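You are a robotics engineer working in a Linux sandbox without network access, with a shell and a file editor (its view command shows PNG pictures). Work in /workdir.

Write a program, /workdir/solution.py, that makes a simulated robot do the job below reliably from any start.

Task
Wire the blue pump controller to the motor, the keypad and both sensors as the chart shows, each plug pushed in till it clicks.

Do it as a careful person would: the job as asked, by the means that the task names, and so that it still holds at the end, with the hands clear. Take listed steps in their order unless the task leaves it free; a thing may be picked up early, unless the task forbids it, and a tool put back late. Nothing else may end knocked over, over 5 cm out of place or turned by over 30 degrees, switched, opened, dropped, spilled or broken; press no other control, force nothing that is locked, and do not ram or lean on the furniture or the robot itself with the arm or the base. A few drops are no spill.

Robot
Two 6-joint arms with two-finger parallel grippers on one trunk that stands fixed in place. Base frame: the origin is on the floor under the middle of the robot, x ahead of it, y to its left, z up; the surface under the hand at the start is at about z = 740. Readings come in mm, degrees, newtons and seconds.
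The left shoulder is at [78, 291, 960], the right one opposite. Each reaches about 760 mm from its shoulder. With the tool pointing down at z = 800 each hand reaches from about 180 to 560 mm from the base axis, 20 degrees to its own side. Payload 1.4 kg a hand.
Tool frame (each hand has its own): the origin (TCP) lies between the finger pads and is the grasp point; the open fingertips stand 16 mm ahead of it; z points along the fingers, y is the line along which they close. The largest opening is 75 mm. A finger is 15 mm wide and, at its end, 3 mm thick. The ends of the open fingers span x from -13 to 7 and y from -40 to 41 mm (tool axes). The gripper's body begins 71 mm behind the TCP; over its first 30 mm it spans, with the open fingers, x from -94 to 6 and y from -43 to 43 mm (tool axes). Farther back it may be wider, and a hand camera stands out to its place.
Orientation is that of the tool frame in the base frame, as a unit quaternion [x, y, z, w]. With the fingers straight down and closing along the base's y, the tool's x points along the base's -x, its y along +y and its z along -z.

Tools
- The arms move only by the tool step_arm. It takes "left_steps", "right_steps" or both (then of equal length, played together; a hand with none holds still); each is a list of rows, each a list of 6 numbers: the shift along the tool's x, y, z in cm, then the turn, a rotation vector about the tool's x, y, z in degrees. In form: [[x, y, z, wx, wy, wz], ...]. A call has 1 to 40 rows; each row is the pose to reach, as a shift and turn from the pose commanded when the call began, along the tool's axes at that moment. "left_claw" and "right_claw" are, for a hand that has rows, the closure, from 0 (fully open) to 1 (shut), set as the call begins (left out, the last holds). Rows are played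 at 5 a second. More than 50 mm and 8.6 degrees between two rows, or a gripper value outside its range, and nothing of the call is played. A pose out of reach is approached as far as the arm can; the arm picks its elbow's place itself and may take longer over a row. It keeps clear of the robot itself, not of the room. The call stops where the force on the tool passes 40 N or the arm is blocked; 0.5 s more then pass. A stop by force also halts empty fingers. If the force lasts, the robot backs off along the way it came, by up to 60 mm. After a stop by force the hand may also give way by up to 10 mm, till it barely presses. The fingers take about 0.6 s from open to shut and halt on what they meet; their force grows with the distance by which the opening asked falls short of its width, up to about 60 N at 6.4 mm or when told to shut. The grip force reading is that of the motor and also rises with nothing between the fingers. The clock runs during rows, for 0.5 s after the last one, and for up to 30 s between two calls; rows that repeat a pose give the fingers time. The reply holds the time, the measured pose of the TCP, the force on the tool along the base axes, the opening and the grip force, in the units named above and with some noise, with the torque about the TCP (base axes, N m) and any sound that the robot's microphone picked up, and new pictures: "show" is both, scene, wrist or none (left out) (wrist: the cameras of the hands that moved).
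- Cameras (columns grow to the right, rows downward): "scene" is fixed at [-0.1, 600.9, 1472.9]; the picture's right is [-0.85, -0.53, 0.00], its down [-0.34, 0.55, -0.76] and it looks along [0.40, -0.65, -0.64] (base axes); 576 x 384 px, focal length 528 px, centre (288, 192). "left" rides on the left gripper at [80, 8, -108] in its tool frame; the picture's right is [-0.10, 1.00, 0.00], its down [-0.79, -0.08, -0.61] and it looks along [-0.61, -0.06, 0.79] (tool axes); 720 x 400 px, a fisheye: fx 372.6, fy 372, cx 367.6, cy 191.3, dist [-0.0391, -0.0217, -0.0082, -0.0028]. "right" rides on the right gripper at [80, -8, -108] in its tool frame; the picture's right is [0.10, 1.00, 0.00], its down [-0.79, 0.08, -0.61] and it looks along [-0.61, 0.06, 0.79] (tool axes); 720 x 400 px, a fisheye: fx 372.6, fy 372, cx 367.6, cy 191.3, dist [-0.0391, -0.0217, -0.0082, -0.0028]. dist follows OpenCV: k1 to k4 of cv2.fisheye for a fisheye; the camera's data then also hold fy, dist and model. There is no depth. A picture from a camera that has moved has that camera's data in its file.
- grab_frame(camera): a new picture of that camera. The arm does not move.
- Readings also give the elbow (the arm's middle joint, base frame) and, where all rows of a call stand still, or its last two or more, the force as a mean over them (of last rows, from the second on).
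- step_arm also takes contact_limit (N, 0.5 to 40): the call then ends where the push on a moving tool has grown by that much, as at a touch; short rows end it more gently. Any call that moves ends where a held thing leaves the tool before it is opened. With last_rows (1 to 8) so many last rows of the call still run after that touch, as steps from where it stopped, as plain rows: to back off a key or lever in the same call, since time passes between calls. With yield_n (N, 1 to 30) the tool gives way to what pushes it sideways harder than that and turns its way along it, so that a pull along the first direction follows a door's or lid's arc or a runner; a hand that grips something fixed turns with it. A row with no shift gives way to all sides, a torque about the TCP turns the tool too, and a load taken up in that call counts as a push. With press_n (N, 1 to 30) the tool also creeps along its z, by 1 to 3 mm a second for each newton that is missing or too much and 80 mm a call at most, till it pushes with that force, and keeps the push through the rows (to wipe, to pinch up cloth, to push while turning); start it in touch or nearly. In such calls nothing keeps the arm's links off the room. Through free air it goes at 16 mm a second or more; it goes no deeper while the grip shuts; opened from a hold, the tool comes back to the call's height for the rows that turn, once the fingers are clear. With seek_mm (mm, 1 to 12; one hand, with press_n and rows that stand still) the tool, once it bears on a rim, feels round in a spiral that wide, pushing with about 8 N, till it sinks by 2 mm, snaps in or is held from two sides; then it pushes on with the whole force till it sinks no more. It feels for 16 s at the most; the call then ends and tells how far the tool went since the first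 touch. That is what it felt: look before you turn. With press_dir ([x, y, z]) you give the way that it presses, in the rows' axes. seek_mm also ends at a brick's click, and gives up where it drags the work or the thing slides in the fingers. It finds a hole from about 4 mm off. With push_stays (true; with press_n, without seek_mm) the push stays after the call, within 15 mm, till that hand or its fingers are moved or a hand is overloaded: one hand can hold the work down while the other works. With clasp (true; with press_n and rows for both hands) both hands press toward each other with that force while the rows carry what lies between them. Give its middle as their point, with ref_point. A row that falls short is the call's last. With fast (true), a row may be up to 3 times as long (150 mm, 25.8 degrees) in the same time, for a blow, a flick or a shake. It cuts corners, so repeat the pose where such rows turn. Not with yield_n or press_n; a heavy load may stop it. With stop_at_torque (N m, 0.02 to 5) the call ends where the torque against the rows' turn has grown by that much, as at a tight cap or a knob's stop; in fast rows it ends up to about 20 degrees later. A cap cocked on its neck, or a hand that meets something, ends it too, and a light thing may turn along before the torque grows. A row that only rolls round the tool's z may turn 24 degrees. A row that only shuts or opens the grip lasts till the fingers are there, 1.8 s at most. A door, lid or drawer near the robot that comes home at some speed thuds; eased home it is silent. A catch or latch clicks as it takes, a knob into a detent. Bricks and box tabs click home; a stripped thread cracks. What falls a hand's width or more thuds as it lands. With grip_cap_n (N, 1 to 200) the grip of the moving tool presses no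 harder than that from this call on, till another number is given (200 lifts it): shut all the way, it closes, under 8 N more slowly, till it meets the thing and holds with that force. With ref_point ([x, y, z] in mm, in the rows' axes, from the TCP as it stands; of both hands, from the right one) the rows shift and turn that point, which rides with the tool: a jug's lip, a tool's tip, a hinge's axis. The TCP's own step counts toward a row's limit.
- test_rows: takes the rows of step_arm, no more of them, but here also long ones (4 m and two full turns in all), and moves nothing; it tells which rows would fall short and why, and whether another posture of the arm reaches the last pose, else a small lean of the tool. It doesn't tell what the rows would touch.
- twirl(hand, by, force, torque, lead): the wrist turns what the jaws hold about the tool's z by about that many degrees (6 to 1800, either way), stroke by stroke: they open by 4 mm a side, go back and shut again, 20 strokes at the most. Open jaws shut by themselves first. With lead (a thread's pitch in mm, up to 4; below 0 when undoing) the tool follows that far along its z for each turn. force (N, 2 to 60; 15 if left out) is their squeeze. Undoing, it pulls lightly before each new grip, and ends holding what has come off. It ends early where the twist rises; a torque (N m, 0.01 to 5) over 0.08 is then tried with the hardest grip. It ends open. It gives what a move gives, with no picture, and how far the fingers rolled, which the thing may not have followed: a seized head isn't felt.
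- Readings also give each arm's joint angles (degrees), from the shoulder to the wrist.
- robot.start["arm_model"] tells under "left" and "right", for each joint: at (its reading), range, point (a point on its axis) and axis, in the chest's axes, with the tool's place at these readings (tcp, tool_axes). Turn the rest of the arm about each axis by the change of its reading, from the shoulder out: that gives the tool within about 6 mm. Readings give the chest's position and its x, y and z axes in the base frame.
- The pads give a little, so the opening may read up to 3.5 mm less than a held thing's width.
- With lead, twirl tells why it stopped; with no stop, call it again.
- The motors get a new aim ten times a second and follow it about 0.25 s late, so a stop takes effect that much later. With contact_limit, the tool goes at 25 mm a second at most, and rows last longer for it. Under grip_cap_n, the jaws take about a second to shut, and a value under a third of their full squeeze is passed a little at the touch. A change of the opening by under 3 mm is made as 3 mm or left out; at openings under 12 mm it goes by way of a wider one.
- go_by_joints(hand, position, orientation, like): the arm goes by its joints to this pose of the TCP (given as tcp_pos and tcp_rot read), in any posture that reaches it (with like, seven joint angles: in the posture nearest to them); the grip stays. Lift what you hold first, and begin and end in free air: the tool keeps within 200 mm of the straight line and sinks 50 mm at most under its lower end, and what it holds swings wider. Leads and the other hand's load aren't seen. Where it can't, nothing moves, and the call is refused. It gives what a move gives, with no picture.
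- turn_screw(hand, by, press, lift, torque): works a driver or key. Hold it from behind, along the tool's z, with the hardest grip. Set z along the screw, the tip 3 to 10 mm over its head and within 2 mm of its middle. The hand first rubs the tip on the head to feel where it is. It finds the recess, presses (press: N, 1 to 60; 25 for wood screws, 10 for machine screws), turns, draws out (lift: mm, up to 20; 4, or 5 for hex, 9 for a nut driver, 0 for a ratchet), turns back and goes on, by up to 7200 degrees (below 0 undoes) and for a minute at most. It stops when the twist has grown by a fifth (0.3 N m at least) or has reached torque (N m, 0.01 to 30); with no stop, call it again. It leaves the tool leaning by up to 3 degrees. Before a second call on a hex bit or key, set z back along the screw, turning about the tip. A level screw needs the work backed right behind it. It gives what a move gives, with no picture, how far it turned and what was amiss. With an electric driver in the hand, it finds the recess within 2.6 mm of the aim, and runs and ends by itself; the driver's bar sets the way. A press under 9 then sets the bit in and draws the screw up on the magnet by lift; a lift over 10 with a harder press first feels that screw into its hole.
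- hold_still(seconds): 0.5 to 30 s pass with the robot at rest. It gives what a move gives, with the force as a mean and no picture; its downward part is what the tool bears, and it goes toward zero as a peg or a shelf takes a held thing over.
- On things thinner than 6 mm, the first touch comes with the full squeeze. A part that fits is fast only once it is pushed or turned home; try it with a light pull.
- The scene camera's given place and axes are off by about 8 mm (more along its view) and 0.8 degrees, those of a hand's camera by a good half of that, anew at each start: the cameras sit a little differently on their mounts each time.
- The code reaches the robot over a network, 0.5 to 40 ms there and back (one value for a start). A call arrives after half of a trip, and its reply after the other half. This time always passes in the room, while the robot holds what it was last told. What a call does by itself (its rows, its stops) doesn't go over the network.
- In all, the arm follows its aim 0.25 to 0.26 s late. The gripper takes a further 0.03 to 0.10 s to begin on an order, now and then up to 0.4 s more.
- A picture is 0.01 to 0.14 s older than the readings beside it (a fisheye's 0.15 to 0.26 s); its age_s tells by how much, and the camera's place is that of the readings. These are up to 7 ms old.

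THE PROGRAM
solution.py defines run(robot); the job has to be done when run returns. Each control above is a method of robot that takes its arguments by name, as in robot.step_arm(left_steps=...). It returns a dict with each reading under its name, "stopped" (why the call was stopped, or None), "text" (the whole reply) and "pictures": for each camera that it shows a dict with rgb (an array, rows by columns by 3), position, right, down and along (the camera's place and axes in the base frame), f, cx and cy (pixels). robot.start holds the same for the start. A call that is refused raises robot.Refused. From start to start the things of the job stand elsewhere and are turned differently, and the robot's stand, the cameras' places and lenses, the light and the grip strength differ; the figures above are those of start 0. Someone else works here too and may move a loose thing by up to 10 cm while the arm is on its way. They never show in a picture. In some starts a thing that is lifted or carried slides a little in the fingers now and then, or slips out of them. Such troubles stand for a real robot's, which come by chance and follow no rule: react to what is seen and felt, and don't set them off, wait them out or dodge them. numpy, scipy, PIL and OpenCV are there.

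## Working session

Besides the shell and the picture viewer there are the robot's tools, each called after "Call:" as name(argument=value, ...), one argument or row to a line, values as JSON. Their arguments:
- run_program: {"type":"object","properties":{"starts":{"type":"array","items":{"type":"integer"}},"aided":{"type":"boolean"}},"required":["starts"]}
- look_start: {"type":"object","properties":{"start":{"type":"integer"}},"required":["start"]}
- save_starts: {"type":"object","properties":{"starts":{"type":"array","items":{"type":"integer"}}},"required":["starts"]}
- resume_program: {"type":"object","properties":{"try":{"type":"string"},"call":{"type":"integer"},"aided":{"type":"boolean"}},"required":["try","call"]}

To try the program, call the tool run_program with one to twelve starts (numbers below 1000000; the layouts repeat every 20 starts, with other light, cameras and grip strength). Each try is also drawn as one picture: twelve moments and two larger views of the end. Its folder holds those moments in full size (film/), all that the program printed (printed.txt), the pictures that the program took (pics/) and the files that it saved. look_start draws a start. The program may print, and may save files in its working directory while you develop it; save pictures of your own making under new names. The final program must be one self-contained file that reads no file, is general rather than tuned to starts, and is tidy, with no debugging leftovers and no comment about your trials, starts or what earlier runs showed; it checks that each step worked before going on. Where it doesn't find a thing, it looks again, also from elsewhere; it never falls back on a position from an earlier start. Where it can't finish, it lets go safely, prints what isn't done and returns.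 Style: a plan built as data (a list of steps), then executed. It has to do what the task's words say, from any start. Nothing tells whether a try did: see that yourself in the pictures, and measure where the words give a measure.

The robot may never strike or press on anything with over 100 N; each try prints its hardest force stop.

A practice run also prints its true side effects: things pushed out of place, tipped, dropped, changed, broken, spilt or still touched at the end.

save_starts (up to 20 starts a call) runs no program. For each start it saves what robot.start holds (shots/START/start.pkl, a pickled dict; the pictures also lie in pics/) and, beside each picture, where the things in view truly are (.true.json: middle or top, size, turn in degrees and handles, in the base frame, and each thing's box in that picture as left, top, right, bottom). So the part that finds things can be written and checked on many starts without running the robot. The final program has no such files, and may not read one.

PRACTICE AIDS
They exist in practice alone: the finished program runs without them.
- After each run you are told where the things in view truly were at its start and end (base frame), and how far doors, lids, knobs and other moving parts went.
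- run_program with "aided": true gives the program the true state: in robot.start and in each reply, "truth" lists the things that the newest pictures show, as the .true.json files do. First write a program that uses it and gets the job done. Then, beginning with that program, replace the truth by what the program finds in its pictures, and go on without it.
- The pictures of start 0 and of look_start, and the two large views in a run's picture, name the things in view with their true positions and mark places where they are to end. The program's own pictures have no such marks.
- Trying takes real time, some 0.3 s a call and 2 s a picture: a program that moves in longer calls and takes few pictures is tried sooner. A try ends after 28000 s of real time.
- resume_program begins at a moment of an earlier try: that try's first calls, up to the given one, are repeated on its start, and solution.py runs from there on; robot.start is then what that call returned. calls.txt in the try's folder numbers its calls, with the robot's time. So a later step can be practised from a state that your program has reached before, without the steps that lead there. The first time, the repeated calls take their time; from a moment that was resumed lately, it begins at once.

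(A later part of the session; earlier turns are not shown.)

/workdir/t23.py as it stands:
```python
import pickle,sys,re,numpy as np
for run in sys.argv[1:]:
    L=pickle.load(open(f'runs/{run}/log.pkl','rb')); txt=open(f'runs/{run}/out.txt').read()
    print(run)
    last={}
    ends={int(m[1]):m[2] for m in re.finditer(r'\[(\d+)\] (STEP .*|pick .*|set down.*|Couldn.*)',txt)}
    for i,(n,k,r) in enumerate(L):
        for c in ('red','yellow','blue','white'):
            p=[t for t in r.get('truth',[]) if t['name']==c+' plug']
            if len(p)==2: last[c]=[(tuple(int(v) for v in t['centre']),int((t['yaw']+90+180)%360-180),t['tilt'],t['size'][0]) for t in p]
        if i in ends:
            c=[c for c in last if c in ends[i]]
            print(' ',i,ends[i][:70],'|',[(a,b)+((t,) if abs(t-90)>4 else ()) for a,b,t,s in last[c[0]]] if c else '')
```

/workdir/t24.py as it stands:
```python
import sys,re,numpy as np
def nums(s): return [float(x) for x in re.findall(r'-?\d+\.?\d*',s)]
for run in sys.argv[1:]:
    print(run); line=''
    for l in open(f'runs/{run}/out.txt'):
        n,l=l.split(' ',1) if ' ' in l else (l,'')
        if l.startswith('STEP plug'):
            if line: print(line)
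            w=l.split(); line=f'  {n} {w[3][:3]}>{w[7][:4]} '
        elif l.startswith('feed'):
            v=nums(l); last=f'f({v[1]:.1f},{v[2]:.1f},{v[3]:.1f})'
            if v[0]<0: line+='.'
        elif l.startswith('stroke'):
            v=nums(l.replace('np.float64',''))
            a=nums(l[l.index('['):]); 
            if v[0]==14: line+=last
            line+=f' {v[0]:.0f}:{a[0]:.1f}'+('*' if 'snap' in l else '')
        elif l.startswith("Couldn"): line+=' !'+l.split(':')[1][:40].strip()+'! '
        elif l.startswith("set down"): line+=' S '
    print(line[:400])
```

```bash
cd /workdir && python3 t23.py 020_start13 020_start3 020_start19 | grep -v "take the\|find the" | cut -c1-170 | uniq -f1 | head -120
```

```text
020_start13
  14 STEP plug the white lead into the flow sensor | [((296, -139, 747), 77), ((339, -150, 747), 77)]
  17 pick white [ 330.23 -144.01  747.  ] 77 right 34 35 8.0 0.0 False | [((296, -139, 747), 77), ((339, -150, 747), 77)]
  34 STEP put the other white plug aside | [((296, -141, 747), 76), ((474, -410, 785), 1)]
  37 pick white [ 286.55 -135.25  747.  ] 75 right 34 0 0 0 False | [((296, -141, 747), 76), ((474, -410, 785), 1)]
  43 set down [ 250.26 -135.52  747.  ] 90 | 
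  49 STEP plug the red lead into the motor | [((266, 26, 748), -108), ((308, 12, 748), -108)]
  54 pick red [297.51  13.31 748.  ] -108 left 42 35 8.0 0.0 False | [((266, 26, 748), -108), ((308, 12, 748), -108)]
  71 STEP put the other red plug aside | [((269, 43, 748), -84), ((475, 210, 784), 0)]
  73 STEP plug the blue lead into the pressure sensor | [((413, -265, 747), 89), ((457, -266, 747), 89)]
  77 pick blue [ 447.59 -263.88  747.  ] 88 right 34 0 0 -12 False | [((413, -265, 747), 89), ((457, -266, 747), 89)]
  81 set down [ 419.81 -193.83  747.  ] 85 | 
  88 pick blue [ 418.89 -192.04  747.  ] 86 right 34 35 8.0 0.0 False | [((393, -194, 747), 87), ((429, -196, 747), 86)]
  106 STEP plug the blue lead into the controller | [((389, -186, 747), 47), ((474, -290, 784), 0)]
  109 pick blue [ 379.95 -184.02  747.  ] 47 right 34 35 8.0 0.0 False | [((389, -186, 747), 47), ((474, -290, 784), 0)]
  126 STEP plug the yellow lead into the keypad | [((391, -76, 747), -71), ((432, -61, 747), -71)]
  130 pick yellow [420.71 -58.77 747.  ] -71 left 36 35 8.0 0.0 False | [((391, -76, 747), -71), ((432, -61, 747), -71)]
  147 STEP plug the yellow lead into the controller | [((380, -43, 747), -55), ((475, 90, 785), 0)]
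  150 pick yellow [369.19 -41.19 747.  ] -55 left 36 35 8.0 0.0 False | [((380, -43, 747), -55), ((475, 90, 785), 0)]
  166 STEP plug the red lead into the controller | [((237, 41, 748), -97), ((475, 210, 784), 0)]
  168 Couldn't plug the red lead into the controller: no hand has room at th | [((237, 41, 748), -97), ((475, 210, 784), 0)]
  176 STEP plug the white lead into the controller | [((260, -141, 747), 92), ((474, -410, 785), 0)]
  180 pick white [ 249.57 -133.64  747.  ] 91 right 34 35 8.0 0.0 False | [((260, -141, 747), 92), ((474, -410, 785), 0)]
  197 STEP see that the white plug is home in the flow sensor | [((474, -124, 785), 0), ((473, -410, 785), 0)]
  198 STEP see that the white plug is home in the controller | [((474, -124, 785), 0), ((473, -410, 785), 0)]
  199 STEP see that the blue plug is home in the pressure sensor | [((474, -172, 785), 0), ((474, -290, 784), 0)]
  200 STEP see that the blue plug is home in the controller | [((474, -172, 785), 0), ((474, -290, 784), 0)]
  201 STEP see that the yellow plug is home in the keypad | [((475, -28, 785), 0), ((475, 90, 785), 0)]
  203 STEP see that the yellow plug is home in the controller | [((475, -28, 785), 0), ((475, 90, 785), 0)]
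  204 STEP see that the red plug is home in the motor | [((237, 41, 748), -97), ((475, 210, 784), 0)]
  205 STEP see that the red plug is home in the controller | [((237, 41, 748), -97), ((475, 210, 784), 0)]
  207 Couldn't see that the red plug is home in the controller: no hand has  | [((237, 41, 748), -97), ((475, 210, 784), 0)]
020_start3
  14 STEP plug the white lead into the flow sensor | [((252, -144, 747), 66), ((292, -162, 747), 66)]
  17 pick white [ 300.28 -162.54  747.  ] 66 right 34 35 8.0 0.0 False | [((252, -144, 747), 66), ((292, -162, 747), 66)]
  35 STEP put the other white plug aside | [((255, -145, 747), 81), ((474, -360, 785), 0)]
  37 STEP plug the red lead into the motor | [((240, -69, 748), -73), ((282, -56, 748), -73)]
  41 pick red [288.52 -59.78 748.  ] -72 left 42 35 8.0 0.0 False | [((240, -69, 748), -73), ((282, -56, 748), -73)]
  59 STEP put the other red plug aside | [((247, -54, 748), -101), ((475, 260, 785), 0)]
  61 STEP plug the blue lead into the pressure sensor | [((417, -4, 747), 94), ((461, 0, 747), 94)]
  65 pick blue [470.02  -0.97 747.  ] 94 right 28 0 0 -12 False | [((417, -4, 747), 94), ((461, 0, 747), 94)]
  73 set down [394.31  56.75 747.  ] 93 | 
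  81 Couldn't plug the blue lead into the pressure sensor: no hand has room | [((408, 53, 747), 68), ((387, 54, 748), 94)]
  93 STEP plug the blue lead into the controller | [((408, 53, 747), 68), ((387, 54, 748), 94)]
  95 Couldn't plug the blue lead into the controller: no hand has room at t | [((408, 53, 747), 68), ((387, 54, 748), 94)]
  105 STEP plug the yellow lead into the keypad | [((406, 165, 747), -120), ((445, 143, 747), -120)]
  112 pick yellow [453.48 142.43 747.  ] -120 left 30 0 -8 0 False | [((406, 165, 747), -120), ((445, 143, 747), -120)]
  117 set down [356.45 105.11 747.  ] -118 | 
  126 pick yellow [352.17 102.75 747.  ] -119 left 30 0 -8 0 False | [((378, 112, 747), -89), ((347, 108, 748), -119)]
  130 set down [345.82  50.04 747.  ] -117 | 
  139 pick yellow [344.35  63.46 747.  ] -106 left 30 35 8.0 0.0 False | [((368, 95, 747), -72), ((337, 66, 747), -106)]
  156 STEP plug the yellow lead into the controller | [((373, 37, 747), -68), ((475, 140, 785), 0)]
  158 Couldn't plug the yellow lead into the controller: no hand has room at | [((373, 37, 747), -68), ((475, 140, 785), 0)]
  166 STEP plug the red lead into the controller | [((254, -36, 748), -103), ((475, 260, 785), 0)]
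  170 pick red [259.76 -40.15 748.  ] -103 left 42 35 8.0 0.0 False | [((254, -36, 748), -103), ((475, 260, 785), 0)]
  188 STEP plug the white lead into the controller | [((255, -145, 747), 81), ((474, -360, 785), 0)]
  192 pick white [ 260.85 -144.95  747.  ] 81 right 34 35 8.0 0.0 False | [((255, -145, 747), 81), ((474, -360, 785), 0)]
  210 STEP see that the white plug is home in the flow sensor | [((474, -74, 785), 0), ((474, -360, 785), 0)]
  211 STEP see that the white plug is home in the controller | [((474, -74, 785), 0), ((474, -360, 785), 0)]
  212 STEP see that the blue plug is home in the pressure sensor | [((408, 53, 747), 68), ((387, 54, 748), 94)]
  216 Couldn't see that the blue plug is home in the pressure sensor: no han | [((408, 53, 747), 68), ((387, 54, 748), 94)]
  242 pick blue [414.48  51.37 747.  ] 67 left 24 0 -8 0 False | [((408, 53, 747), 68), ((387, 54, 748), 94)]
  246 set down [380.38 118.22 747.  ] 68 | 
  254 pick blue [382.78 120.65 747.  ] 68 right 34 35 8.0 0.0 False | [((376, 120, 748), 69, 85), ((343, 122, 748), 88)]
  271 STEP see that the blue plug is home in the controller | [((474, -240, 785), -1), ((246, -9, 747), 158)]
  275 pick blue [249.97 -12.29 747.  ] 157 left 34 0 0 22 True | [((474, -240, 785), -1), ((246, -9, 747), 158)]
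  282 set down [259.36  37.31 747.  ] 97 | 
  291 pick blue [268.    33.77 747.  ] 126 right 34 35 8.0 0.0 False | [((473, -238, 785), -5), ((263, 33, 747), 127)]
  312 STEP see that the yellow plug is home in the keypad | [((373, 33, 747), -70), ((475, 140, 785), 0)]
  314 STEP see that the yellow plug is home in the controller | [((373, 33, 747), -70), ((475, 140, 785), 0)]
  318 pick yellow [377.57  30.74 747.  ] -70 left 36 0 0 0 False | [((373, 33, 747), -70), ((475, 140, 785), 0)]
  322 set down [354.72  -7.73 747.  ] -70 | 
  330 pick yellow [359.42  -2.36 747.  ] -78 left 26 0 8 0 False | [((355, -1, 747), -78), ((475, 140, 785), 0)]
  334 set down [335.91 -53.83 747.  ] -78 | 
  341 pick yellow [336.38 -49.32 747.  ] -92 left 36 35 8.0 0.0 False | [((332, -47, 747), -91), ((475, 140, 785), 0)]
  358 STEP see that the red plug is home in the motor | [((475, -26, 785), 1), ((474, 259, 785), 3)]
  359 STEP see that the red plug is home in the controller | [((475, -26, 785), 1), ((474, 259, 785), 3)]
020_start19
  14 STEP plug the white lead into the flow sensor | [((327, -202, 747), 87), ((371, -205, 747), 87)]
  17 pick white [ 359.52 -226.01  747.  ] 83 right 34 35 8.0 0.0 False | [((327, -202, 747), 87), ((371, -205, 747), 87)]
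  34 STEP put the other white plug aside | [((324, -216, 747), 63), ((473, -410, 785), 1)]
  37 pick white [ 312.71 -236.12  747.  ] 59 right 34 0 0 0 False | [((324, -216, 747), 63), ((473, -410, 785), 1)]
  41 set down [ 260.25 -236.16  747.  ] 86 | 
  47 STEP plug the red lead into the motor | [((316, -87, 748), -66), ((357, -70, 748), -66)]
  51 pick red [354.65 -92.11 748.  ] -70 left 42 35 8.0 0.0 False | [((316, -87, 748), -66), ((357, -70, 748), -66)]
  71 STEP put the other red plug aside | [((317, -86, 748), -74), ((475, 210, 785), 0)]
  75 pick red [ 313.34 -104.31  748.  ] -77 right 42 0 0 0 True | [((317, -86, 748), -74), ((475, 210, 785), 0)]
  79 set down [251.86   3.69 748.  ] -94 | 
  86 STEP plug the blue lead into the pressure sensor | [((376, -284, 747), 88), ((420, -285, 747), 88)]
  90 pick blue [ 402.57 -309.33  747.  ] 84 right 34 26 8.0 0.0 False | [((376, -284, 747), 88), ((420, -285, 747), 88)]
  107 STEP plug the blue lead into the controller | [((404, -201, 747), 40), ((474, -290, 785), 0)]
  110 pick blue [ 392.84 -226.35  747.  ] 36 right 34 35 8.0 0.0 False | [((404, -201, 747), 40), ((474, -290, 785), 0)]
  127 STEP plug the yellow lead into the keypad | [((404, -49, 747), -91), ((448, -50, 747), -91)]
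  131 pick yellow [445.44 -68.64 747.  ] -94 left 36 0 0 12 False | [((404, -49, 747), -91), ((448, -50, 747), -91)]
  132 Couldn't plug the yellow lead into the keypad: the yellow plug isn't w | [((404, -49, 747), -91), ((448, -50, 747), -91)]
  135 pick yellow [449.92 -78.01 747.  ] -95 left 36 0 0 12 False | [((394, -48, 747), -94), ((448, -50, 747), -91)]
  136 Couldn't plug the yellow lead into the keypad: the yellow plug isn't w | [((394, -48, 747), -94), ((448, -50, 747), -91)]
  138 Couldn't plug the yellow lead into the keypad: no hand has room at the | [((394, -48, 747), -94), ((448, -50, 747), -91)]
  141 pick yellow [447.92 -75.09 747.  ] -94 left 36 0 0 12 False | [((394, -48, 747), -94), ((448, -50, 747), -91)]
  142 Couldn't plug the yellow lead into the keypad: the hand has no room at | [((394, -48, 747), -94), ((448, -50, 747), -91)]
  145 STEP plug the white lead into the controller | [((271, -222, 747), 90), ((473, -410, 785), 1)]
  149 pick white [ 259.18 -236.02  747.  ] 86 right 34 35 8.0 0.0 False | [((271, -222, 747), 90), ((473, -410, 785), 1)]
  166 STEP see that the white plug is home in the flow sensor | [((474, -124, 784), 0), ((473, -410, 785), 0)]
  167 STEP see that the white plug is home in the controller | [((474, -124, 784), 0), ((473, -410, 785), 0)]
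  168 STEP see that the blue plug is home in the pressure sensor | [((474, -172, 785), 0), ((474, -290, 785), 0)]
  169 STEP see that the blue plug is home in the controller | [((474, -172, 785), 0), ((474, -290, 785), 0)]
  170 STEP see that the yellow plug is home in the keypad | [((391, -48, 747), -96), ((448, -50, 747), -91)]
  174 pick yellow [448.5  -78.28 747.  ] -95 left 36 0 0 12 False | [((391, -48, 747), -96), ((448, -50, 747), -91)]
  175 Couldn't see that the yellow plug is home in the keypad: the yellow pl | [((391, -48, 747), -96), ((448, -50, 747), -91)]
  179 pick yellow [448.12 -73.87 747.  ] -94 right 26 0 0 0 True | [((387, -48, 747), -96), ((448, -50, 747), -91)]
  180 Couldn't see that the yellow plug is home in the keypad: the hand has  | [((387, -48, 747), -96), ((448, -50, 747), -91)]
  184 pick yellow [449.95 -76.91 747.  ] -95 left 36 0 0 12 False | [((387, -48, 747), -96), ((448, -50, 747), -91)]
  185 Couldn't see that the yellow plug is home in the keypad: the yellow pl | [((387, -48, 747), -96), ((448, -50, 747), -91)]
  188 pick yellow [449.86 -77.68 747.  ] -95 left 36 0 0 12 False | [((387, -48, 747), -96), ((448, -50, 747), -91)]
  189 Couldn't see that the yellow plug is home in the keypad: the yellow pl | [((387, -48, 747), -96), ((448, -50, 747), -91)]
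  192 pick yellow [449.39 -77.41 747.  ] -95 left 36 0 0 12 False | [((387, -48, 747), -96), ((448, -50, 747), -91)]
  193 STEP see that the yellow plug is home in the controller | [((387, -48, 747), -96), ((448, -50, 747), -91)]
  196 pick yellow [384.29 -70.7  747.  ] -100 left 36 35 8.0 0.0 False | [((387, -48, 747), -96), ((448, -50, 747), -91)]
  213 STEP see that the red plug is home in the motor | [((247, 14, 748), -91), ((475, 210, 785), 0)]
  214 STEP see that the red plug is home in the controller | [((247, 14, 748), -91), ((475, 210, 785), 0)]
```

```bash
cd /workdir && sed -n '/STEP plug the yellow lead into the keypad/,/^\[146\]/p' runs/020_start19/out.txt | grep -v "look" | cut -c1-200 | head -40; python3 t24.py 020_start12 020_start15 020_start17 020_start13 020_start19 020_start3| cut -c1-130
```

```text
[127] STEP plug the yellow lead into the keypad
[130] seen [('yellow', array([401., -73.]), -97, np.False_, 2.5), ('red', array([247.,   1.]), -95, np.False_, 2.5), ('yellow', array([443., -77.]), -94, np.False_, 2.5), ('white', array([ 255., -241.
[131] hover 0.84 0.9 [-8.34  2.25 -3.11  1.87  0.64  0.56] [445.44 -68.64 745.31] -94
[131] pick yellow [445.44 -68.64 747.  ] -94 left 36 0 0 12 False
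[132] hover 0.11 0.11 [-0.07  4.51  0.07 -0.03 -0.   -0.01] [449.95 -68.86 747.07] -94
[132] Couldn't plug the yellow lead into the keypad: the yellow plug isn't where it was seen
[134] seen [('yellow', array([392., -71.]), -98, np.False_, 2.5), ('yellow', array([445., -77.]), -97, np.False_, 2.5), ('red', array([247.,   2.]), -95, np.False_, 2.49), ('white', array([ 255., -240
[135] hover 0.91 0.89 [0.85 4.76 0.57 0.27 0.02 2.32] [449.92 -78.01 748.4 ] -95
[135] pick yellow [449.92 -78.01 747.  ] -95 left 36 0 0 12 False
[136] hover 0.0 0.0 [0. 0. 0. 0. 0. 0.] [449.92 -78.01 747.  ] -95
[136] Couldn't plug the yellow lead into the keypad: the yellow plug isn't where it was seen
[138] seen [('yellow', array([399., -75.]), -98, np.False_, 2.5), ('yellow', array([387., -67.]), -98, np.False_, 2.5), ('yellow', array([453., -80.]), -96, np.False_, 2.5), ('red', array([246.,   5.]
[138] Couldn't plug the yellow lead into the keypad: no hand has room at the yellow plug
[140] seen [('yellow', array([392., -71.]), -99, np.False_, 2.5), ('yellow', array([446., -77.]), -96, np.False_, 2.5), ('red', array([246.,   2.]), -95, np.False_, 2.5)]
[141] hover 0.91 0.9 [-1.98  1.99 -1.45  1.36  0.36  1.49] [447.92 -75.09 745.56] -94
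[141] pick yellow [447.92 -75.09 747.  ] -94 left 36 0 0 12 False
[142] hover 0.81 0.9 [ 3.73  0.24 -0.03  1.46 -0.21  0.  ] [447.87 -78.82 746.97] -94
[142] Couldn't plug the yellow lead into the keypad: the hand has no room at the yellow plug
[144] seen [('yellow', array([388., -71.]), -100, np.False_, 2.5), ('yellow', array([445., -77.]), -97, np.False_, 2.5), ('red', array([247.,   2.]), -95, np.False_, 2.5), ('white', array([ 255., -240
[145] hover 0.91 0.9 [ 2.21  5.46 -0.24  0.75  0.21  2.02] [450.61 -79.5  747.45] -95
[145] pick yellow [450.61 -79.5  747.  ] -95 left 36 0 0 12 False
[145] Couldn't plug the yellow lead into the keypad: the left arm doesn't reach [443. -79. 781.]
[145] STEP plug the yellow lead into the controller
[145] Couldn't plug the yellow lead into the controller: the left arm doesn't reach [344. -31. 890.]
[145] Couldn't plug the yellow lead into the controller: the left arm doesn't reach [344. -31. 890.]
[145] Couldn't plug the yellow lead into the controller: the left arm doesn't reach [344. -31. 890.]
[145] Couldn't plug the yellow lead into the controller: the left arm doesn't reach [344. -31. 890.]
[145] Couldn't plug the yellow lead into the controller: the left arm doesn't reach [344. -31. 890.]
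[145] STEP plug the red lead into the controller
[145] Couldn't plug the red lead into the controller: the left arm doesn't reach [344. -31. 890.]
[145] Couldn't plug the red lead into the controller: the left arm doesn't reach [344. -31. 890.]
[145] Couldn't plug the red lead into the controller: the left arm doesn't reach [344. -31. 890.]
[145] Couldn't plug the red lead into the controller: the left arm doesn't reach [344. -31. 890.]
[145] Couldn't plug the red lead into the controller: the left arm doesn't reach [344. -31. 890.]
[145] STEP plug the white lead into the controller
[148] seen [('white', array([ 255., -237.]), 86, np.False_, 2.39), ('yellow', array([447., -75.]), -97, np.False_, 2.07), ('red', array([247.,   4.]), -95, np.False_, 1.85), ('yellow', array([388., -7
[149] hover 0.89 0.84 [ 1.53 -4.31 -0.22 -0.38  0.15  0.07] [ 259.18 -236.02  747.71] 86
[149] pick white [ 259.18 -236.02  747.  ] 86 right 34 35 8.0 0.0 False
[150] hover 0.9 0.81 [ 0.35 -0.12  0.63  0.22  0.14 -0.16] [ 259.32 -235.67  747.63] 86
[151] miss [ 0.12  0.87 -0.22  0.06  0.04 -0.19]
020_start12
  [14] whi>flow .f(2.6,0.3,-0.7) 14:5.9 18:7.5 22:11.8*
  [36] red>moto .f(2.1,-0.6,-0.4) 14:8.1 18:10.3 22:13.2*
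  [59] blu>pres .f(1.3,0.5,-0.4) 14:3.0 18:5.7 22:10.4*
  [80] blu>cont .f(1.7,-0.3,0.3) 14:4.9 18:5.6 22:10.2*
  [100] yel>keyp  S  S ..f(1.9,0.4,-0.1) 14:7.3 18:8.6 22:12.9*
  [157] yel>cont .f(1.5,-0.0,-0.3) 14:6.1 18:8.8 22:12.1*
  [178] red>cont ..f(2.2,0.2,0.6) 14:5.4 18:7.6 22:11.2*
  [199] whi>cont .f(1.9,0.6,-0.2) 14:5.9 18:6.3 22:9.8*
020_start15
  [14] whi>flow  S .f(2.0,0.3,-0.1) 14:3.8 18:6.8 22:11.1* S 
  [61] red>moto ...f(1.1,0.3,-1.4) 14:6.1 18:7.8 22:12.1*
  [86] blu>pres .f(1.9,-0.2,-0.1) 14:4.0 18:6.4 22:10.6*
  [107] blu>cont .f(1.4,0.2,-0.4) 14:4.9 18:5.5 22:9.3*
  [128] yel>keyp .f(1.7,0.8,-0.1) 14:6.7 18:7.8 22:11.9*
  [149] yel>cont ...f(0.9,0.6,-0.9) 14:5.3 18:7.0 22:11.4*
  [171] red>cont .f(1.2,1.0,-0.2) 14:5.8 18:6.7 22:10.3*
  [194] whi>cont .f(2.1,-0.0,0.1) 14:3.1 18:5.4 22:9.2*f(2.1,-0.0,0.1) 14:9.9 18:9.7 22:10.2 28:9.9 28:9.3 28:10.6
020_start17
  [13] whi>flow .f(2.4,-0.3,-0.1) 14:4.5 18:6.5 22:11.2*
  [35] red>moto .f(2.2,0.0,-0.2) 14:7.0 18:8.0 22:12.2*
  [58] blu>pres .f(0.9,-0.2,-0.8) 14:3.9 18:5.8 22:10.8*
  [79] blu>cont .f(2.6,-0.1,-0.1) 14:4.4 18:7.8 22:11.1*
  [99] yel>keyp  S .f(2.3,0.5,-0.2) 14:7.9 18:11.7*
  [132] yel>cont .f(2.0,-0.0,-0.3) 14:7.2 18:11.8*
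  [151] red>cont .f(1.3,0.5,-0.3) 14:2.3 18:5.6 22:8.8 28:11.7*
  [172] whi>cont ..f(2.1,0.0,-0.2) 14:5.6 18:10.7*
020_start13
  [14] whi>flow .f(2.9,0.2,-0.2) 14:6.2 18:7.0 22:11.9* S 
  [49] red>moto .f(2.0,-0.5,-1.4) 14:5.0 18:7.8 22:13.1*
  [73] blu>pres  S ..f(2.9,0.5,0.7) 14:4.8 18:4.5 22:11.8*
  [106] blu>cont .f(2.3,-0.3,-0.3) 14:4.9 18:5.8 22:10.4*
  [126] yel>keyp .f(2.4,0.2,-0.1) 14:4.3 18:9.0 22:12.7*
  [147] yel>cont .f(1.6,0.5,-0.1) 14:6.7 18:11.8*
  [166] red>cont  !no hand has room at the red plug!  !no hand has room at the red plug!  !no hand has room at the red plug!  !no 
  [176] whi>cont .f(1.9,0.2,-0.1) 14:5.3 18:6.3 22:10.7* !no hand has room at the red plug!  !no hand has room at the red plug!  !
020_start19
  [14] whi>flow .f(2.1,0.2,-1.8) 14:5.4 18:6.4 22:11.0* S 
  [47] red>moto ...f(1.9,-0.3,-0.0) 14:3.3 18:7.1 22:12.4* S 
  [86] blu>pres .f(2.2,0.2,-1.5) 14:6.7 18:7.3 22:11.6*
  [107] blu>cont .f(1.7,-0.3,-0.3) 14:5.7 18:7.0 22:10.9*
  [127] yel>keyp  !the yellow plug isn't where it was seen!  !the yellow plug isn't where it was seen!  !no hand has room at the y
  [145] yel>cont  !the left arm doesn't reach [344. -31. 8!  !the left arm doesn't reach [344. -31. 8!  !the left arm doesn't reac
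  [145] red>cont  !the left arm doesn't reach [344. -31. 8!  !the left arm doesn't reach [344. -31. 8!  !the left arm doesn't reac
  [145] whi>cont .f(1.3,-0.2,-0.4) 14:5.0 18:6.0 22:9.8* !the yellow plug isn't where it was seen!  !the hand has no room at the y
020_start3
  [14] whi>flow .f(2.1,0.5,-0.4) 14:4.5 18:6.5 22:11.3*
  [37] red>moto .f(2.1,-0.4,-1.6) 14:3.9 18:9.6 22:13.8*
  [61] blu>pres  S  !no hand has room at the blue plug!  !no hand has room at the blue plug!  !no hand has room at the blue plug! 
  [93] blu>cont  !no hand has room at the blue plug!  !no hand has room at the blue plug!  !no hand has room at the blue plug!  !n
  [105] yel>keyp  S  S .f(1.7,0.2,-0.3) 14:6.3 18:8.0 22:12.4*
  [156] yel>cont  !no hand has room at the yellow plug!  !no hand has room at the yellow plug!  !no hand has room at the yellow pl
  [166] red>cont .f(2.5,0.5,-0.1) 14:6.3 18:7.5 22:10.2 28:12.0*
  [188] whi>cont .f(1.2,-0.0,-0.3) 14:4.5 18:5.4 22:9.7* !no hand has room at the blue plug!  !no hand has room at the blue plug! 
```

```bash
cd /workdir && ls && ls src runs && cat build.sh && wc -l src/* && cat src/a_geom.py src/c_arm.py
```

```text
build.sh
dev.py
lib0.py
mont.py
old
pics
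pv.py
runs
shots
solution.py
src
start0
t1.py
t10.py
t11.py
t12.py
t13.py
t14.py
t15.py
t16.py
t17.py
t18.py
t19.py
t2.py
t20.py
t21.py
t22.py
t23.py
t24.py
t25.py
t26.py
t3.py
t4.py
t5.py
t6.py
t7.py
t8.py
t9.py
tmp
vis0.py
runs:
002_start0
003_start0
004_start0
004_start1
004_start13
004_start4
006_start1
007_start0
008_start0
009_start0
010_start0
011_start0
012_start0
013_start0
014_start0
015_start0
015_start1
016_start10
016_start11
016_start12
016_start13
016_start2
016_start3
016_start4
016_start5
016_start6
016_start7
016_start8
016_start9
017_start0
017_start1
017_start14
017_start15
017_start16
017_start17
017_start18
017_start19
018_start0
018_start13
018_start2
018_start8
019_start13
020_start12
020_start13
020_start15
020_start17
020_start19
020_start3

src:
a_geom.py
b_things.py
c_arm.py
d_survey.py
e_room.py
f_job.py
g_plan.py
z_dev.py
#!/bin/bash
# build.sh [final | log.pkl ncalls]
cd /workdir
if [ "$1" = final ]; then cat src/[a-y]_*.py | grep -v '  # dev$' > solution.py
else cat src/[a-z]_*.py > solution.py
 if [ -n "$1" ]; then sed -i "s|^_REPLAY = None|_REPLAY = ('/workdir/runs/$1/log.pkl', $2)|" solution.py; fi
fi
python3 -c "import ast;ast.parse(open('solution.py').read())"
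  213 src/a_geom.py
  270 src/b_things.py
  189 src/c_arm.py
  165 src/d_survey.py
  128 src/e_room.py
  486 src/f_job.py
   50 src/g_plan.py
   62 src/z_dev.py
 1563 total
"""Wires the pump controller to the motor, the keypad and both sensors.

The hand cameras find the sockets and, on the way, calibrate the arms against them. Each plug is
found on the mat, taken from behind with a leaning hand, measured in the grip, lined up with its
socket and pushed in till it clicks.

Lengths are in mm, angles in degrees, forces in N. Poses are 4 x 4 matrices.
"""
from dataclasses import dataclass
from functools import cached_property
from itertools import product

import cv2
import numpy as np
from scipy.ndimage import gaussian_filter1d
from scipy.spatial.transform import Rotation


# ---------------------------------------------------------------- geometry

def pose(position=(0, 0, 0), rotation=None):
    T = np.eye(4)
    T[:3, 3] = position
    if rotation is not None:
        T[:3, :3] = rotation
    return T


def inverse(T):
    return pose(-T[:3, :3].T @ T[:3, 3], T[:3, :3].T)


def apply(T, points):
    return np.asarray(points, float) @ T[:3, :3].T + T[:3, 3]


def turn(x=0.0, y=0.0, z=0.0):
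    return pose(rotation=cv2.Rodrigues(np.radians([x, y, z]))[0])


def shift(x=0.0, y=0.0, z=0.0):
    return pose((x, y, z))


def from_vector(v):
    """The pose for a shift and a rotation vector."""
    return shift(*v[:3]) @ turn(*v[3:])


def to_vector(T):
    return np.r_[T[:3, 3], Rotation.from_matrix(T[:3, :3]).as_rotvec(degrees=True)]


def heading(T):
    """The direction of a pose's x axis, seen from above."""
    return float(np.degrees(np.arctan2(T[1, 0], T[0, 0])))


def level(T):
    """The upright pose with the same place and heading."""
    return shift(*T[:3, 3]) @ turn(z=heading(T))


def wrap(angle):
    return (angle + 180) % 360 - 180


def unit(v):
    return v / (np.linalg.norm(v, axis=-1, keepdims=True) + 1e-12)


def solve(residuals, x, mean, information, scale):
    """One robust Gauss-Newton step under a Gaussian prior. Gives the state and its information."""
    r = residuals(x)
    J = np.array([(residuals(x + 1e-3 * e) - r) / 1e-3 for e in np.eye(len(x))]).T
    w = 1 / (1 + (r / scale) ** 2)
    H = information + J.T @ (J * w[:, None])
    return x - np.linalg.solve(H, J.T @ (w * r) + information @ (x - mean)), H


# ---------------------------------------------------------------- pictures

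@dataclass
class Outline:
    """Points on a thing's visible lines, in its own frame. Where width is 0 the line is an edge
    whose colour mix rises toward `across`; else it is a bar of that width, bright in the mix."""
    points: np.ndarray
    along: np.ndarray
    across: np.ndarray
    mix: np.ndarray
    width: np.ndarray

    @staticmethod
    def of(lines):
        """From lines given as (start, end, across, mix, width, number of points)."""
        rows = []
        for a, b, across, mix, width, count in lines:
            way = np.subtract(b, a, dtype=float)
            points = a + np.outer((np.arange(count) + 0.5) / count, way)
            rows.append(np.hstack([points, np.tile([*unit(way), *across, *mix, width], (count, 1))]))
        rows = np.vstack(rows)
        return Outline(rows[:, :3], rows[:, 3:6], rows[:, 6:9], rows[:, 9:12], rows[:, 12])

    def part(self, chosen):
        return Outline(*(column[chosen] for column in vars(self).values()))


@dataclass
class Match:
    """Where an outline's points were found in a picture."""
    points: np.ndarray
    pixels: np.ndarray
    normals: np.ndarray
    share: float

    def errors(self, picture, T):
        return ((picture.project(apply(T, self.points)) - self.pixels) * self.normals).sum(1)


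class Picture:
    """A picture of a hand's fisheye camera. Poses passed in are in the camera's frame."""

    def __init__(self, data):
        self.rgb = np.asarray(data["rgb"], np.float32)
        self.focal = np.array([data["f"], data["fy"]])
        self.centre = np.array([data["cx"], data["cy"]])
        self.dist = np.asarray(data["dist"])
        axes = np.array([data["right"], data["down"], data["along"]]).T
        self.read_pose = pose(data["position"], Rotation.from_matrix(axes).as_matrix())

    @cached_property
    def masks(self):
        return colour_masks(self.rgb)

    @cached_property
    def smooth(self):
        return cv2.GaussianBlur(self.rgb, (0, 0), 1.0)

    def radius(self, angle):
        k, a = self.dist, angle * angle
        return angle * (1 + a * (k[0] + a * (k[1] + a * (k[2] + a * k[3]))))

    def project(self, points):
        r = np.hypot(points[..., 0], points[..., 1]) + 1e-9
        angle = np.minimum(np.arctan2(r, points[..., 2]), 1.3)
        return points[..., :2] * (self.radius(angle) / r)[..., None] * self.focal + self.centre

    def contains(self, pixels, margin=4):
        size = np.array(self.rgb.shape[1::-1])
        return (((pixels > margin) & (pixels < size - margin)).all(-1)
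                & (np.linalg.norm(pixels - self.centre, axis=-1) < 345))

    def sample(self, pixels, image=None, method=cv2.INTER_LINEAR):
        flat = np.ascontiguousarray(pixels, np.float32).reshape(len(pixels), -1, 2)
        image = self.rgb if image is None else image
        values = cv2.remap(image, flat, None, method, borderMode=cv2.BORDER_REPLICATE)
        return values.reshape(pixels.shape[:-1] + image.shape[2:])

    def draw(self, outline, T):
        """An outline's pixels, its normals there and the half widths of its bars."""
        points, R = apply(T, outline.points), T[:3, :3]
        pixels = self.project(points)
        tangent = self.project(points + 0.1 * outline.along @ R.T) - pixels
        normals = unit(tangent[:, ::-1] * [-1, 1])
        scale = ((self.project(points + 0.1 * outline.across @ R.T) - pixels) * normals).sum(1) * 10
        return pixels, normals * np.sign(scale)[:, None], outline.width * abs(scale) / 2

    def search(self, outline, T, span):
        """The shift in pixels, up to span, at which the outline fits best."""
        pixels, normals, half = self.draw(outline, T)
        steps = np.arange(-span, span + 1.0)
        shifts = np.stack(np.meshgrid(steps, steps), -1).reshape(-1, 2)

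        def value(offset):
            at = (pixels + normals * offset[:, None])[:, None] + shifts
            return (self.sample(at, self.smooth) * outline.mix[:, None]).sum(-1)

        above, below = value(half + 2), value(-half - 2)
        response = np.where(half[:, None] > 0, value(half * 0) - np.maximum(above, below), above - below)
        score = np.tanh(response[self.contains(pixels)] / 40).sum(0)
        return shifts[np.argmax(score - 0.02 * np.linalg.norm(shifts, axis=1))]

    def match(self, outline, T, reach, offset=(0, 0), colour=None):
        """Finds the outline's lines within reach pixels of where the pose puts them.
        With a colour, edges count for little where that colour goes on outside them."""
        pixels, normals, half = self.draw(outline, T)
        pixels = pixels + offset
        step, pad = 0.25, np.ceil(min(half.max(), 12) + 4)
        line = np.arange(-reach - pad, reach + pad + 0.01, step)
        profile = self.sample(pixels[:, None] + normals[:, None] * line[:, None], method=cv2.INTER_CUBIC)
        slope = gaussian_filter1d((profile * outline.mix[:, None]).sum(-1), 3.2, order=1) / step
        places = np.arange(-reach, reach + 0.01, step)
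        rows = np.arange(len(pixels))

        def slope_at(at):
            index = np.stack(np.broadcast_arrays((at - line[0]) / step, rows[:, None]), -1)
            return self.sample(index, slope.astype(np.float32))

        flank = np.where(half > 0, np.maximum(half, 1.2), 0)[:, None]
        rise, fall = slope_at(places - flank), -slope_at(places + flank)
        score = np.where(flank > 0, np.sqrt(rise.clip(0) * fall.clip(0)), rise)
        peaks = np.zeros_like(score)
        peaks[:, 1:-1] = score[:, 1:-1] * (score[:, 1:-1] >= np.maximum(score[:, :-2], score[:, 2:]))
        if colour:
            outside = pixels[:, None] + normals[:, None] * (places - 2.5)[:, None]
            peaks *= 1 - 0.85 * self.sample(outside, self.masks[colour])
        best = peaks.argmax(1)
        found = (peaks.max(1) > 5) & self.contains(pixels) & ((half == 0) | (half > 0.8))
        best = best.clip(1, len(places) - 2)
        a, b, c = (score[rows, best + i] for i in (-1, 0, 1))
        at = places[best] + step * 0.5 * (a - c) / np.minimum(a - 2 * b + c, -1e-6)
        return Match(outline.points[found], (pixels + normals * at[:, None])[found], normals[found],
                     float((found & (abs(at) < 1)).mean()))


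# ---------------------------------------------------------------- the arms

JOINTS = [0, 1, 3, 4, 5, 6]                                 # the readings that are real joints
LAG_UP = np.array([0.2, 0.66, 0.3, 0.25, 0.3, 0.26])        # how far friction makes each joint trail its command
LAG_DOWN = np.array([0.2, 0.66, 0.52, 0.38, 0.3, 0.26])
STIFFNESS = np.array([80, 80, 80, 10, 10, 10])              # N m for a radian
MAX_LAG = np.array([0.7, 1.4, 1.25, 1.9, 1.9, 1.3])         # bounds the push of a move that meets something
PLAY = 0.13                                                 # of the first joint, to either side
MIN_ELBOW = 19.0
FULL_OPENING = 75.0
STAND_FRONT, STAND_TOP = 165.0, 865.0                       # the robot keeps its hands out of its stand
HAND_CORNERS = list(product((-8, 8), (-72, 72), (-70, 16))) + list(product((98,), (-22, 22), (-125, -95)))


class Trouble(Exception):
    """A step didn't work."""


def hand_pose(x, y, z, yaw, lean):
    """A tool that points down, leans forward and faces the way yaw."""
    return shift(x, y, z) @ turn(z=yaw) @ turn(y=180 - lean)


def facing(T):
    """The yaw of a tool's pose."""
    return wrap(heading(T) + 180)


def between(start, end, step, angle):
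    """Poses along a straight move that begins and ends gently. The hand never faces backward on it."""
    way, swing = end[:3, 3] - start[:3, 3], facing(end) - facing(start)
    tilt = to_vector(inverse(turn(z=swing) @ start) @ end)[3:]
    count = int(np.pi / 2 * max(np.linalg.norm(way) / step, np.linalg.norm([swing, *tilt]) / angle)) + 1
    return [pose(start[:3, 3] + s * way, (turn(z=s * swing) @ start @ turn(*s * tilt))[:3, :3])
            for s in (1 - np.cos(np.linspace(0, np.pi, count + 1)[1:])) / 2]


class Arm:
    """One arm. Poses passed in and out are true ones: the readings corrected by `error`."""

    def __init__(self, robot, side):
        self.robot, self.side, self.sign = robot, side, 1 if side == "left" else -1
        model, chest = robot.start["arm_model"][side], np.round(robot.start["chest position"])
        self.model_joints = np.array(model["at"])[JOINTS]
        self.limits = np.array(model["range"])[JOINTS]
        self.points = np.array(model["point"])[JOINTS] + chest
        self.axes = unit(np.array(model["axis"])[JOINTS])
        self.model_tool = pose(model["tcp"] + chest, Rotation.from_matrix(np.array(model["tool_axes"]).T).as_matrix())
        self.error = np.zeros(6)        # true joint angles less read ones
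        self.play = 0.0
        self.joints = self.model_joints
        self.read(robot.start)
        self.command = self.joints
        self.adrift = False             # whether the robot's own command may differ from this one
        self.mount = inverse(self.forward(self.joints)) @ Picture(robot.start["pictures"][side]).read_pose

    def chain(self, joints):
        T, points, axes = np.eye(4), [], []
        for point, axis, angle in zip(self.points, self.axes, joints - self.model_joints):
            points.append(apply(T, point))
            axes.append(T[:3, :3] @ axis)
            link = turn(*(axis * angle))
            link[:3, 3] = point - link[:3, :3] @ point
            T = T @ link
        return T @ self.model_tool, np.array(points), np.array(axes)

    def forward(self, joints):
        return self.chain(joints)[0]

    def jacobian(self, joints):
        """The tool's shift and turn, in the base's axes, for a degree of each joint."""
        T, points, axes = self.chain(joints)
        return np.vstack([np.radians(np.cross(axes, T[:3, 3] - points)).T, axes.T])

    def joints_for(self, T, near, spare=-2.0):
        """The joint angles that put the tool at T, so far within their limits, or None."""
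        joints = np.array(near, float)
        for _ in range(30):
            now = self.forward(joints)
            miss = np.r_[T[:3, 3] - now[:3, 3], to_vector(T @ inverse(now))[3:]]
            if abs(miss).max() < 1e-3:
                read = joints - self.error
                free = ((read > self.limits[:, 0] + spare) & (read < self.limits[:, 1] - spare)).all()
                return joints if free and read[2] > MIN_ELBOW + spare else None
            change = np.linalg.solve(self.jacobian(joints), miss)
            joints += change * min(1, 15 / abs(change).max())
        return None

    def reaches(self, *poses):
        def off_stand(T):
            x, _, z = apply(T, HAND_CORNERS).T
            return ((x > STAND_FRONT) | (z > STAND_TOP)).all()

        return all(abs(facing(T)) < 150 and off_stand(T) and self.joints_for(T, self.model_joints, 3) is not None
                   for T in poses)

    @property
    def true_joints(self):
        return self.joints + self.error + (self.play, 0, 0, 0, 0, 0)

    @property
    def tool(self):
        return self.forward(self.true_joints)

    @property
    def camera(self):
        return self.tool @ self.mount

    def read(self, reply):
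        """Takes in a reply. The tool's place is read finer than the joints, so it refines them."""
        joints = np.array(reply[f"{self.side}_joint angles"])[JOINTS]
        J, miss = self.jacobian(joints)[:3], reply[f"{self.side}_tcp_pos"] - self.forward(joints)[:3, 3]
        joints += J.T @ np.linalg.solve(J @ J.T + 8 * np.eye(3), miss)
        self.play = float(np.clip(self.play - (joints[0] - self.joints[0]), -PLAY, PLAY))
        self.joints, self.reply = joints, reply
        self.opening = reply[f"{self.side}_opening"]
        self.force = np.array(reply.get(f"{self.side}_mean force", reply[f"{self.side}_force"]))

    def send(self, commands, opening=None, look=False, **options):
        """Plays joint commands as rows. With look it gives a picture from the last."""
        if opening is not None:
            options[f"{self.side}_claw"] = float(np.clip(1 - opening / FULL_OPENING, 0, 1))
        path, stretch = [self.command], 3 if options.get("fast") else 1
        for joints in np.clip(commands + commands[-1:] * 2 * look, *self.limits.T):
            way = to_vector(inverse(self.forward(path[-1])) @ self.forward(joints))
            count = int(max(np.linalg.norm(way[:3]) / 45, np.linalg.norm(way[3:]) / 7.5) / stretch) + 1
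            path += list(np.linspace(path[-1], joints, count + 1)[1:])
        for first in range(1, len(path), 40):
            part, origin = path[first:first + 40], inverse(self.forward(self.command))
            options[f"{self.side}_steps"] = [(to_vector(origin @ self.forward(joints)) / (10, 10, 10, 1, 1, 1)).tolist()
                                             for joints in part]
            self.read(self.robot.step_arm(show="wrist" if look and first + 40 >= len(path) else "none", **options))
            self.command = part[-1]
            if self.reply["stopped"] or "out of reach" in self.reply["text"]:
                self.command, self.adrift = self.joints, True
                raise Trouble(f"the {self.side} arm stopped short: {self.reply['stopped'] or 'out of reach'}")
        return Picture(self.reply["pictures"][self.side]) if look else None

    def commands_along(self, poses):
        """Joint commands that lead through the poses, each ahead by what friction holds back.
        Poses on the way that are out of reach are left out."""
        commands, joints, play = [], self.true_joints, self.play
        lag = np.clip(self.command - self.joints, -MAX_LAG, MAX_LAG)
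        for T in poses:
            aim = self.joints_for(T, joints)
            if aim is None:
                if T is poses[-1]:
                    raise Trouble(f"the {self.side} arm doesn't reach {T[:3, 3].round()}")
                continue
            change, joints = aim - joints, aim
            lag = np.clip(lag + 8 * change, np.minimum(lag, -LAG_DOWN), np.maximum(lag, LAG_UP))
            play = float(np.clip(play - 8 * change[0], -PLAY, PLAY))
            commands.append(joints - self.error - (play, 0, 0, 0, 0, 0) + lag)
        return commands

    def move(self, *waypoints, opening=None, step=30, look=False):
        """Goes through the waypoints in straight lines, by at most `step` a row."""
        poses = [self.tool]
        for T in waypoints:
            poses += between(poses[-1], T, step, step / 6)
        return self.send(self.commands_along(poses[1:]), opening, look)

    def windup(self, joints, point, force):
        """By how much the soft joints' commands must lead for a point of the tool to push with a force."""
        T, points, axes = self.chain(joints)
        torques = np.cross(axes, apply(T, point) - points) @ force / 1000
        return np.degrees(torques / STIFFNESS)

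    def miss(self, T):
        return to_vector(inverse(T) @ self.tool)

    def settle(self, T, tolerance):
        """Corrects the tool's place where the readings put it too far from T."""
        for _ in range(3):
            if np.linalg.norm(self.miss(T)[:3]) > tolerance:
                self.move(T, step=6)

    def restate(self):
        """In free air, gives the robot the command anew as a pose in the base's frame."""
        T = self.forward(self.command)
        self.read(self.robot.go_by_joints(hand=self.side, position=T[:3, 3].tolist(),
                                          orientation=Rotation.from_matrix(T[:3, :3]).as_quat().tolist(),
                                          like=np.insert(self.command, 2, 0).tolist()))
        self.adrift = False

    def hold(self, rows=1, opening=None, look=False):
        return self.send([self.command] * rows, opening, look)
```

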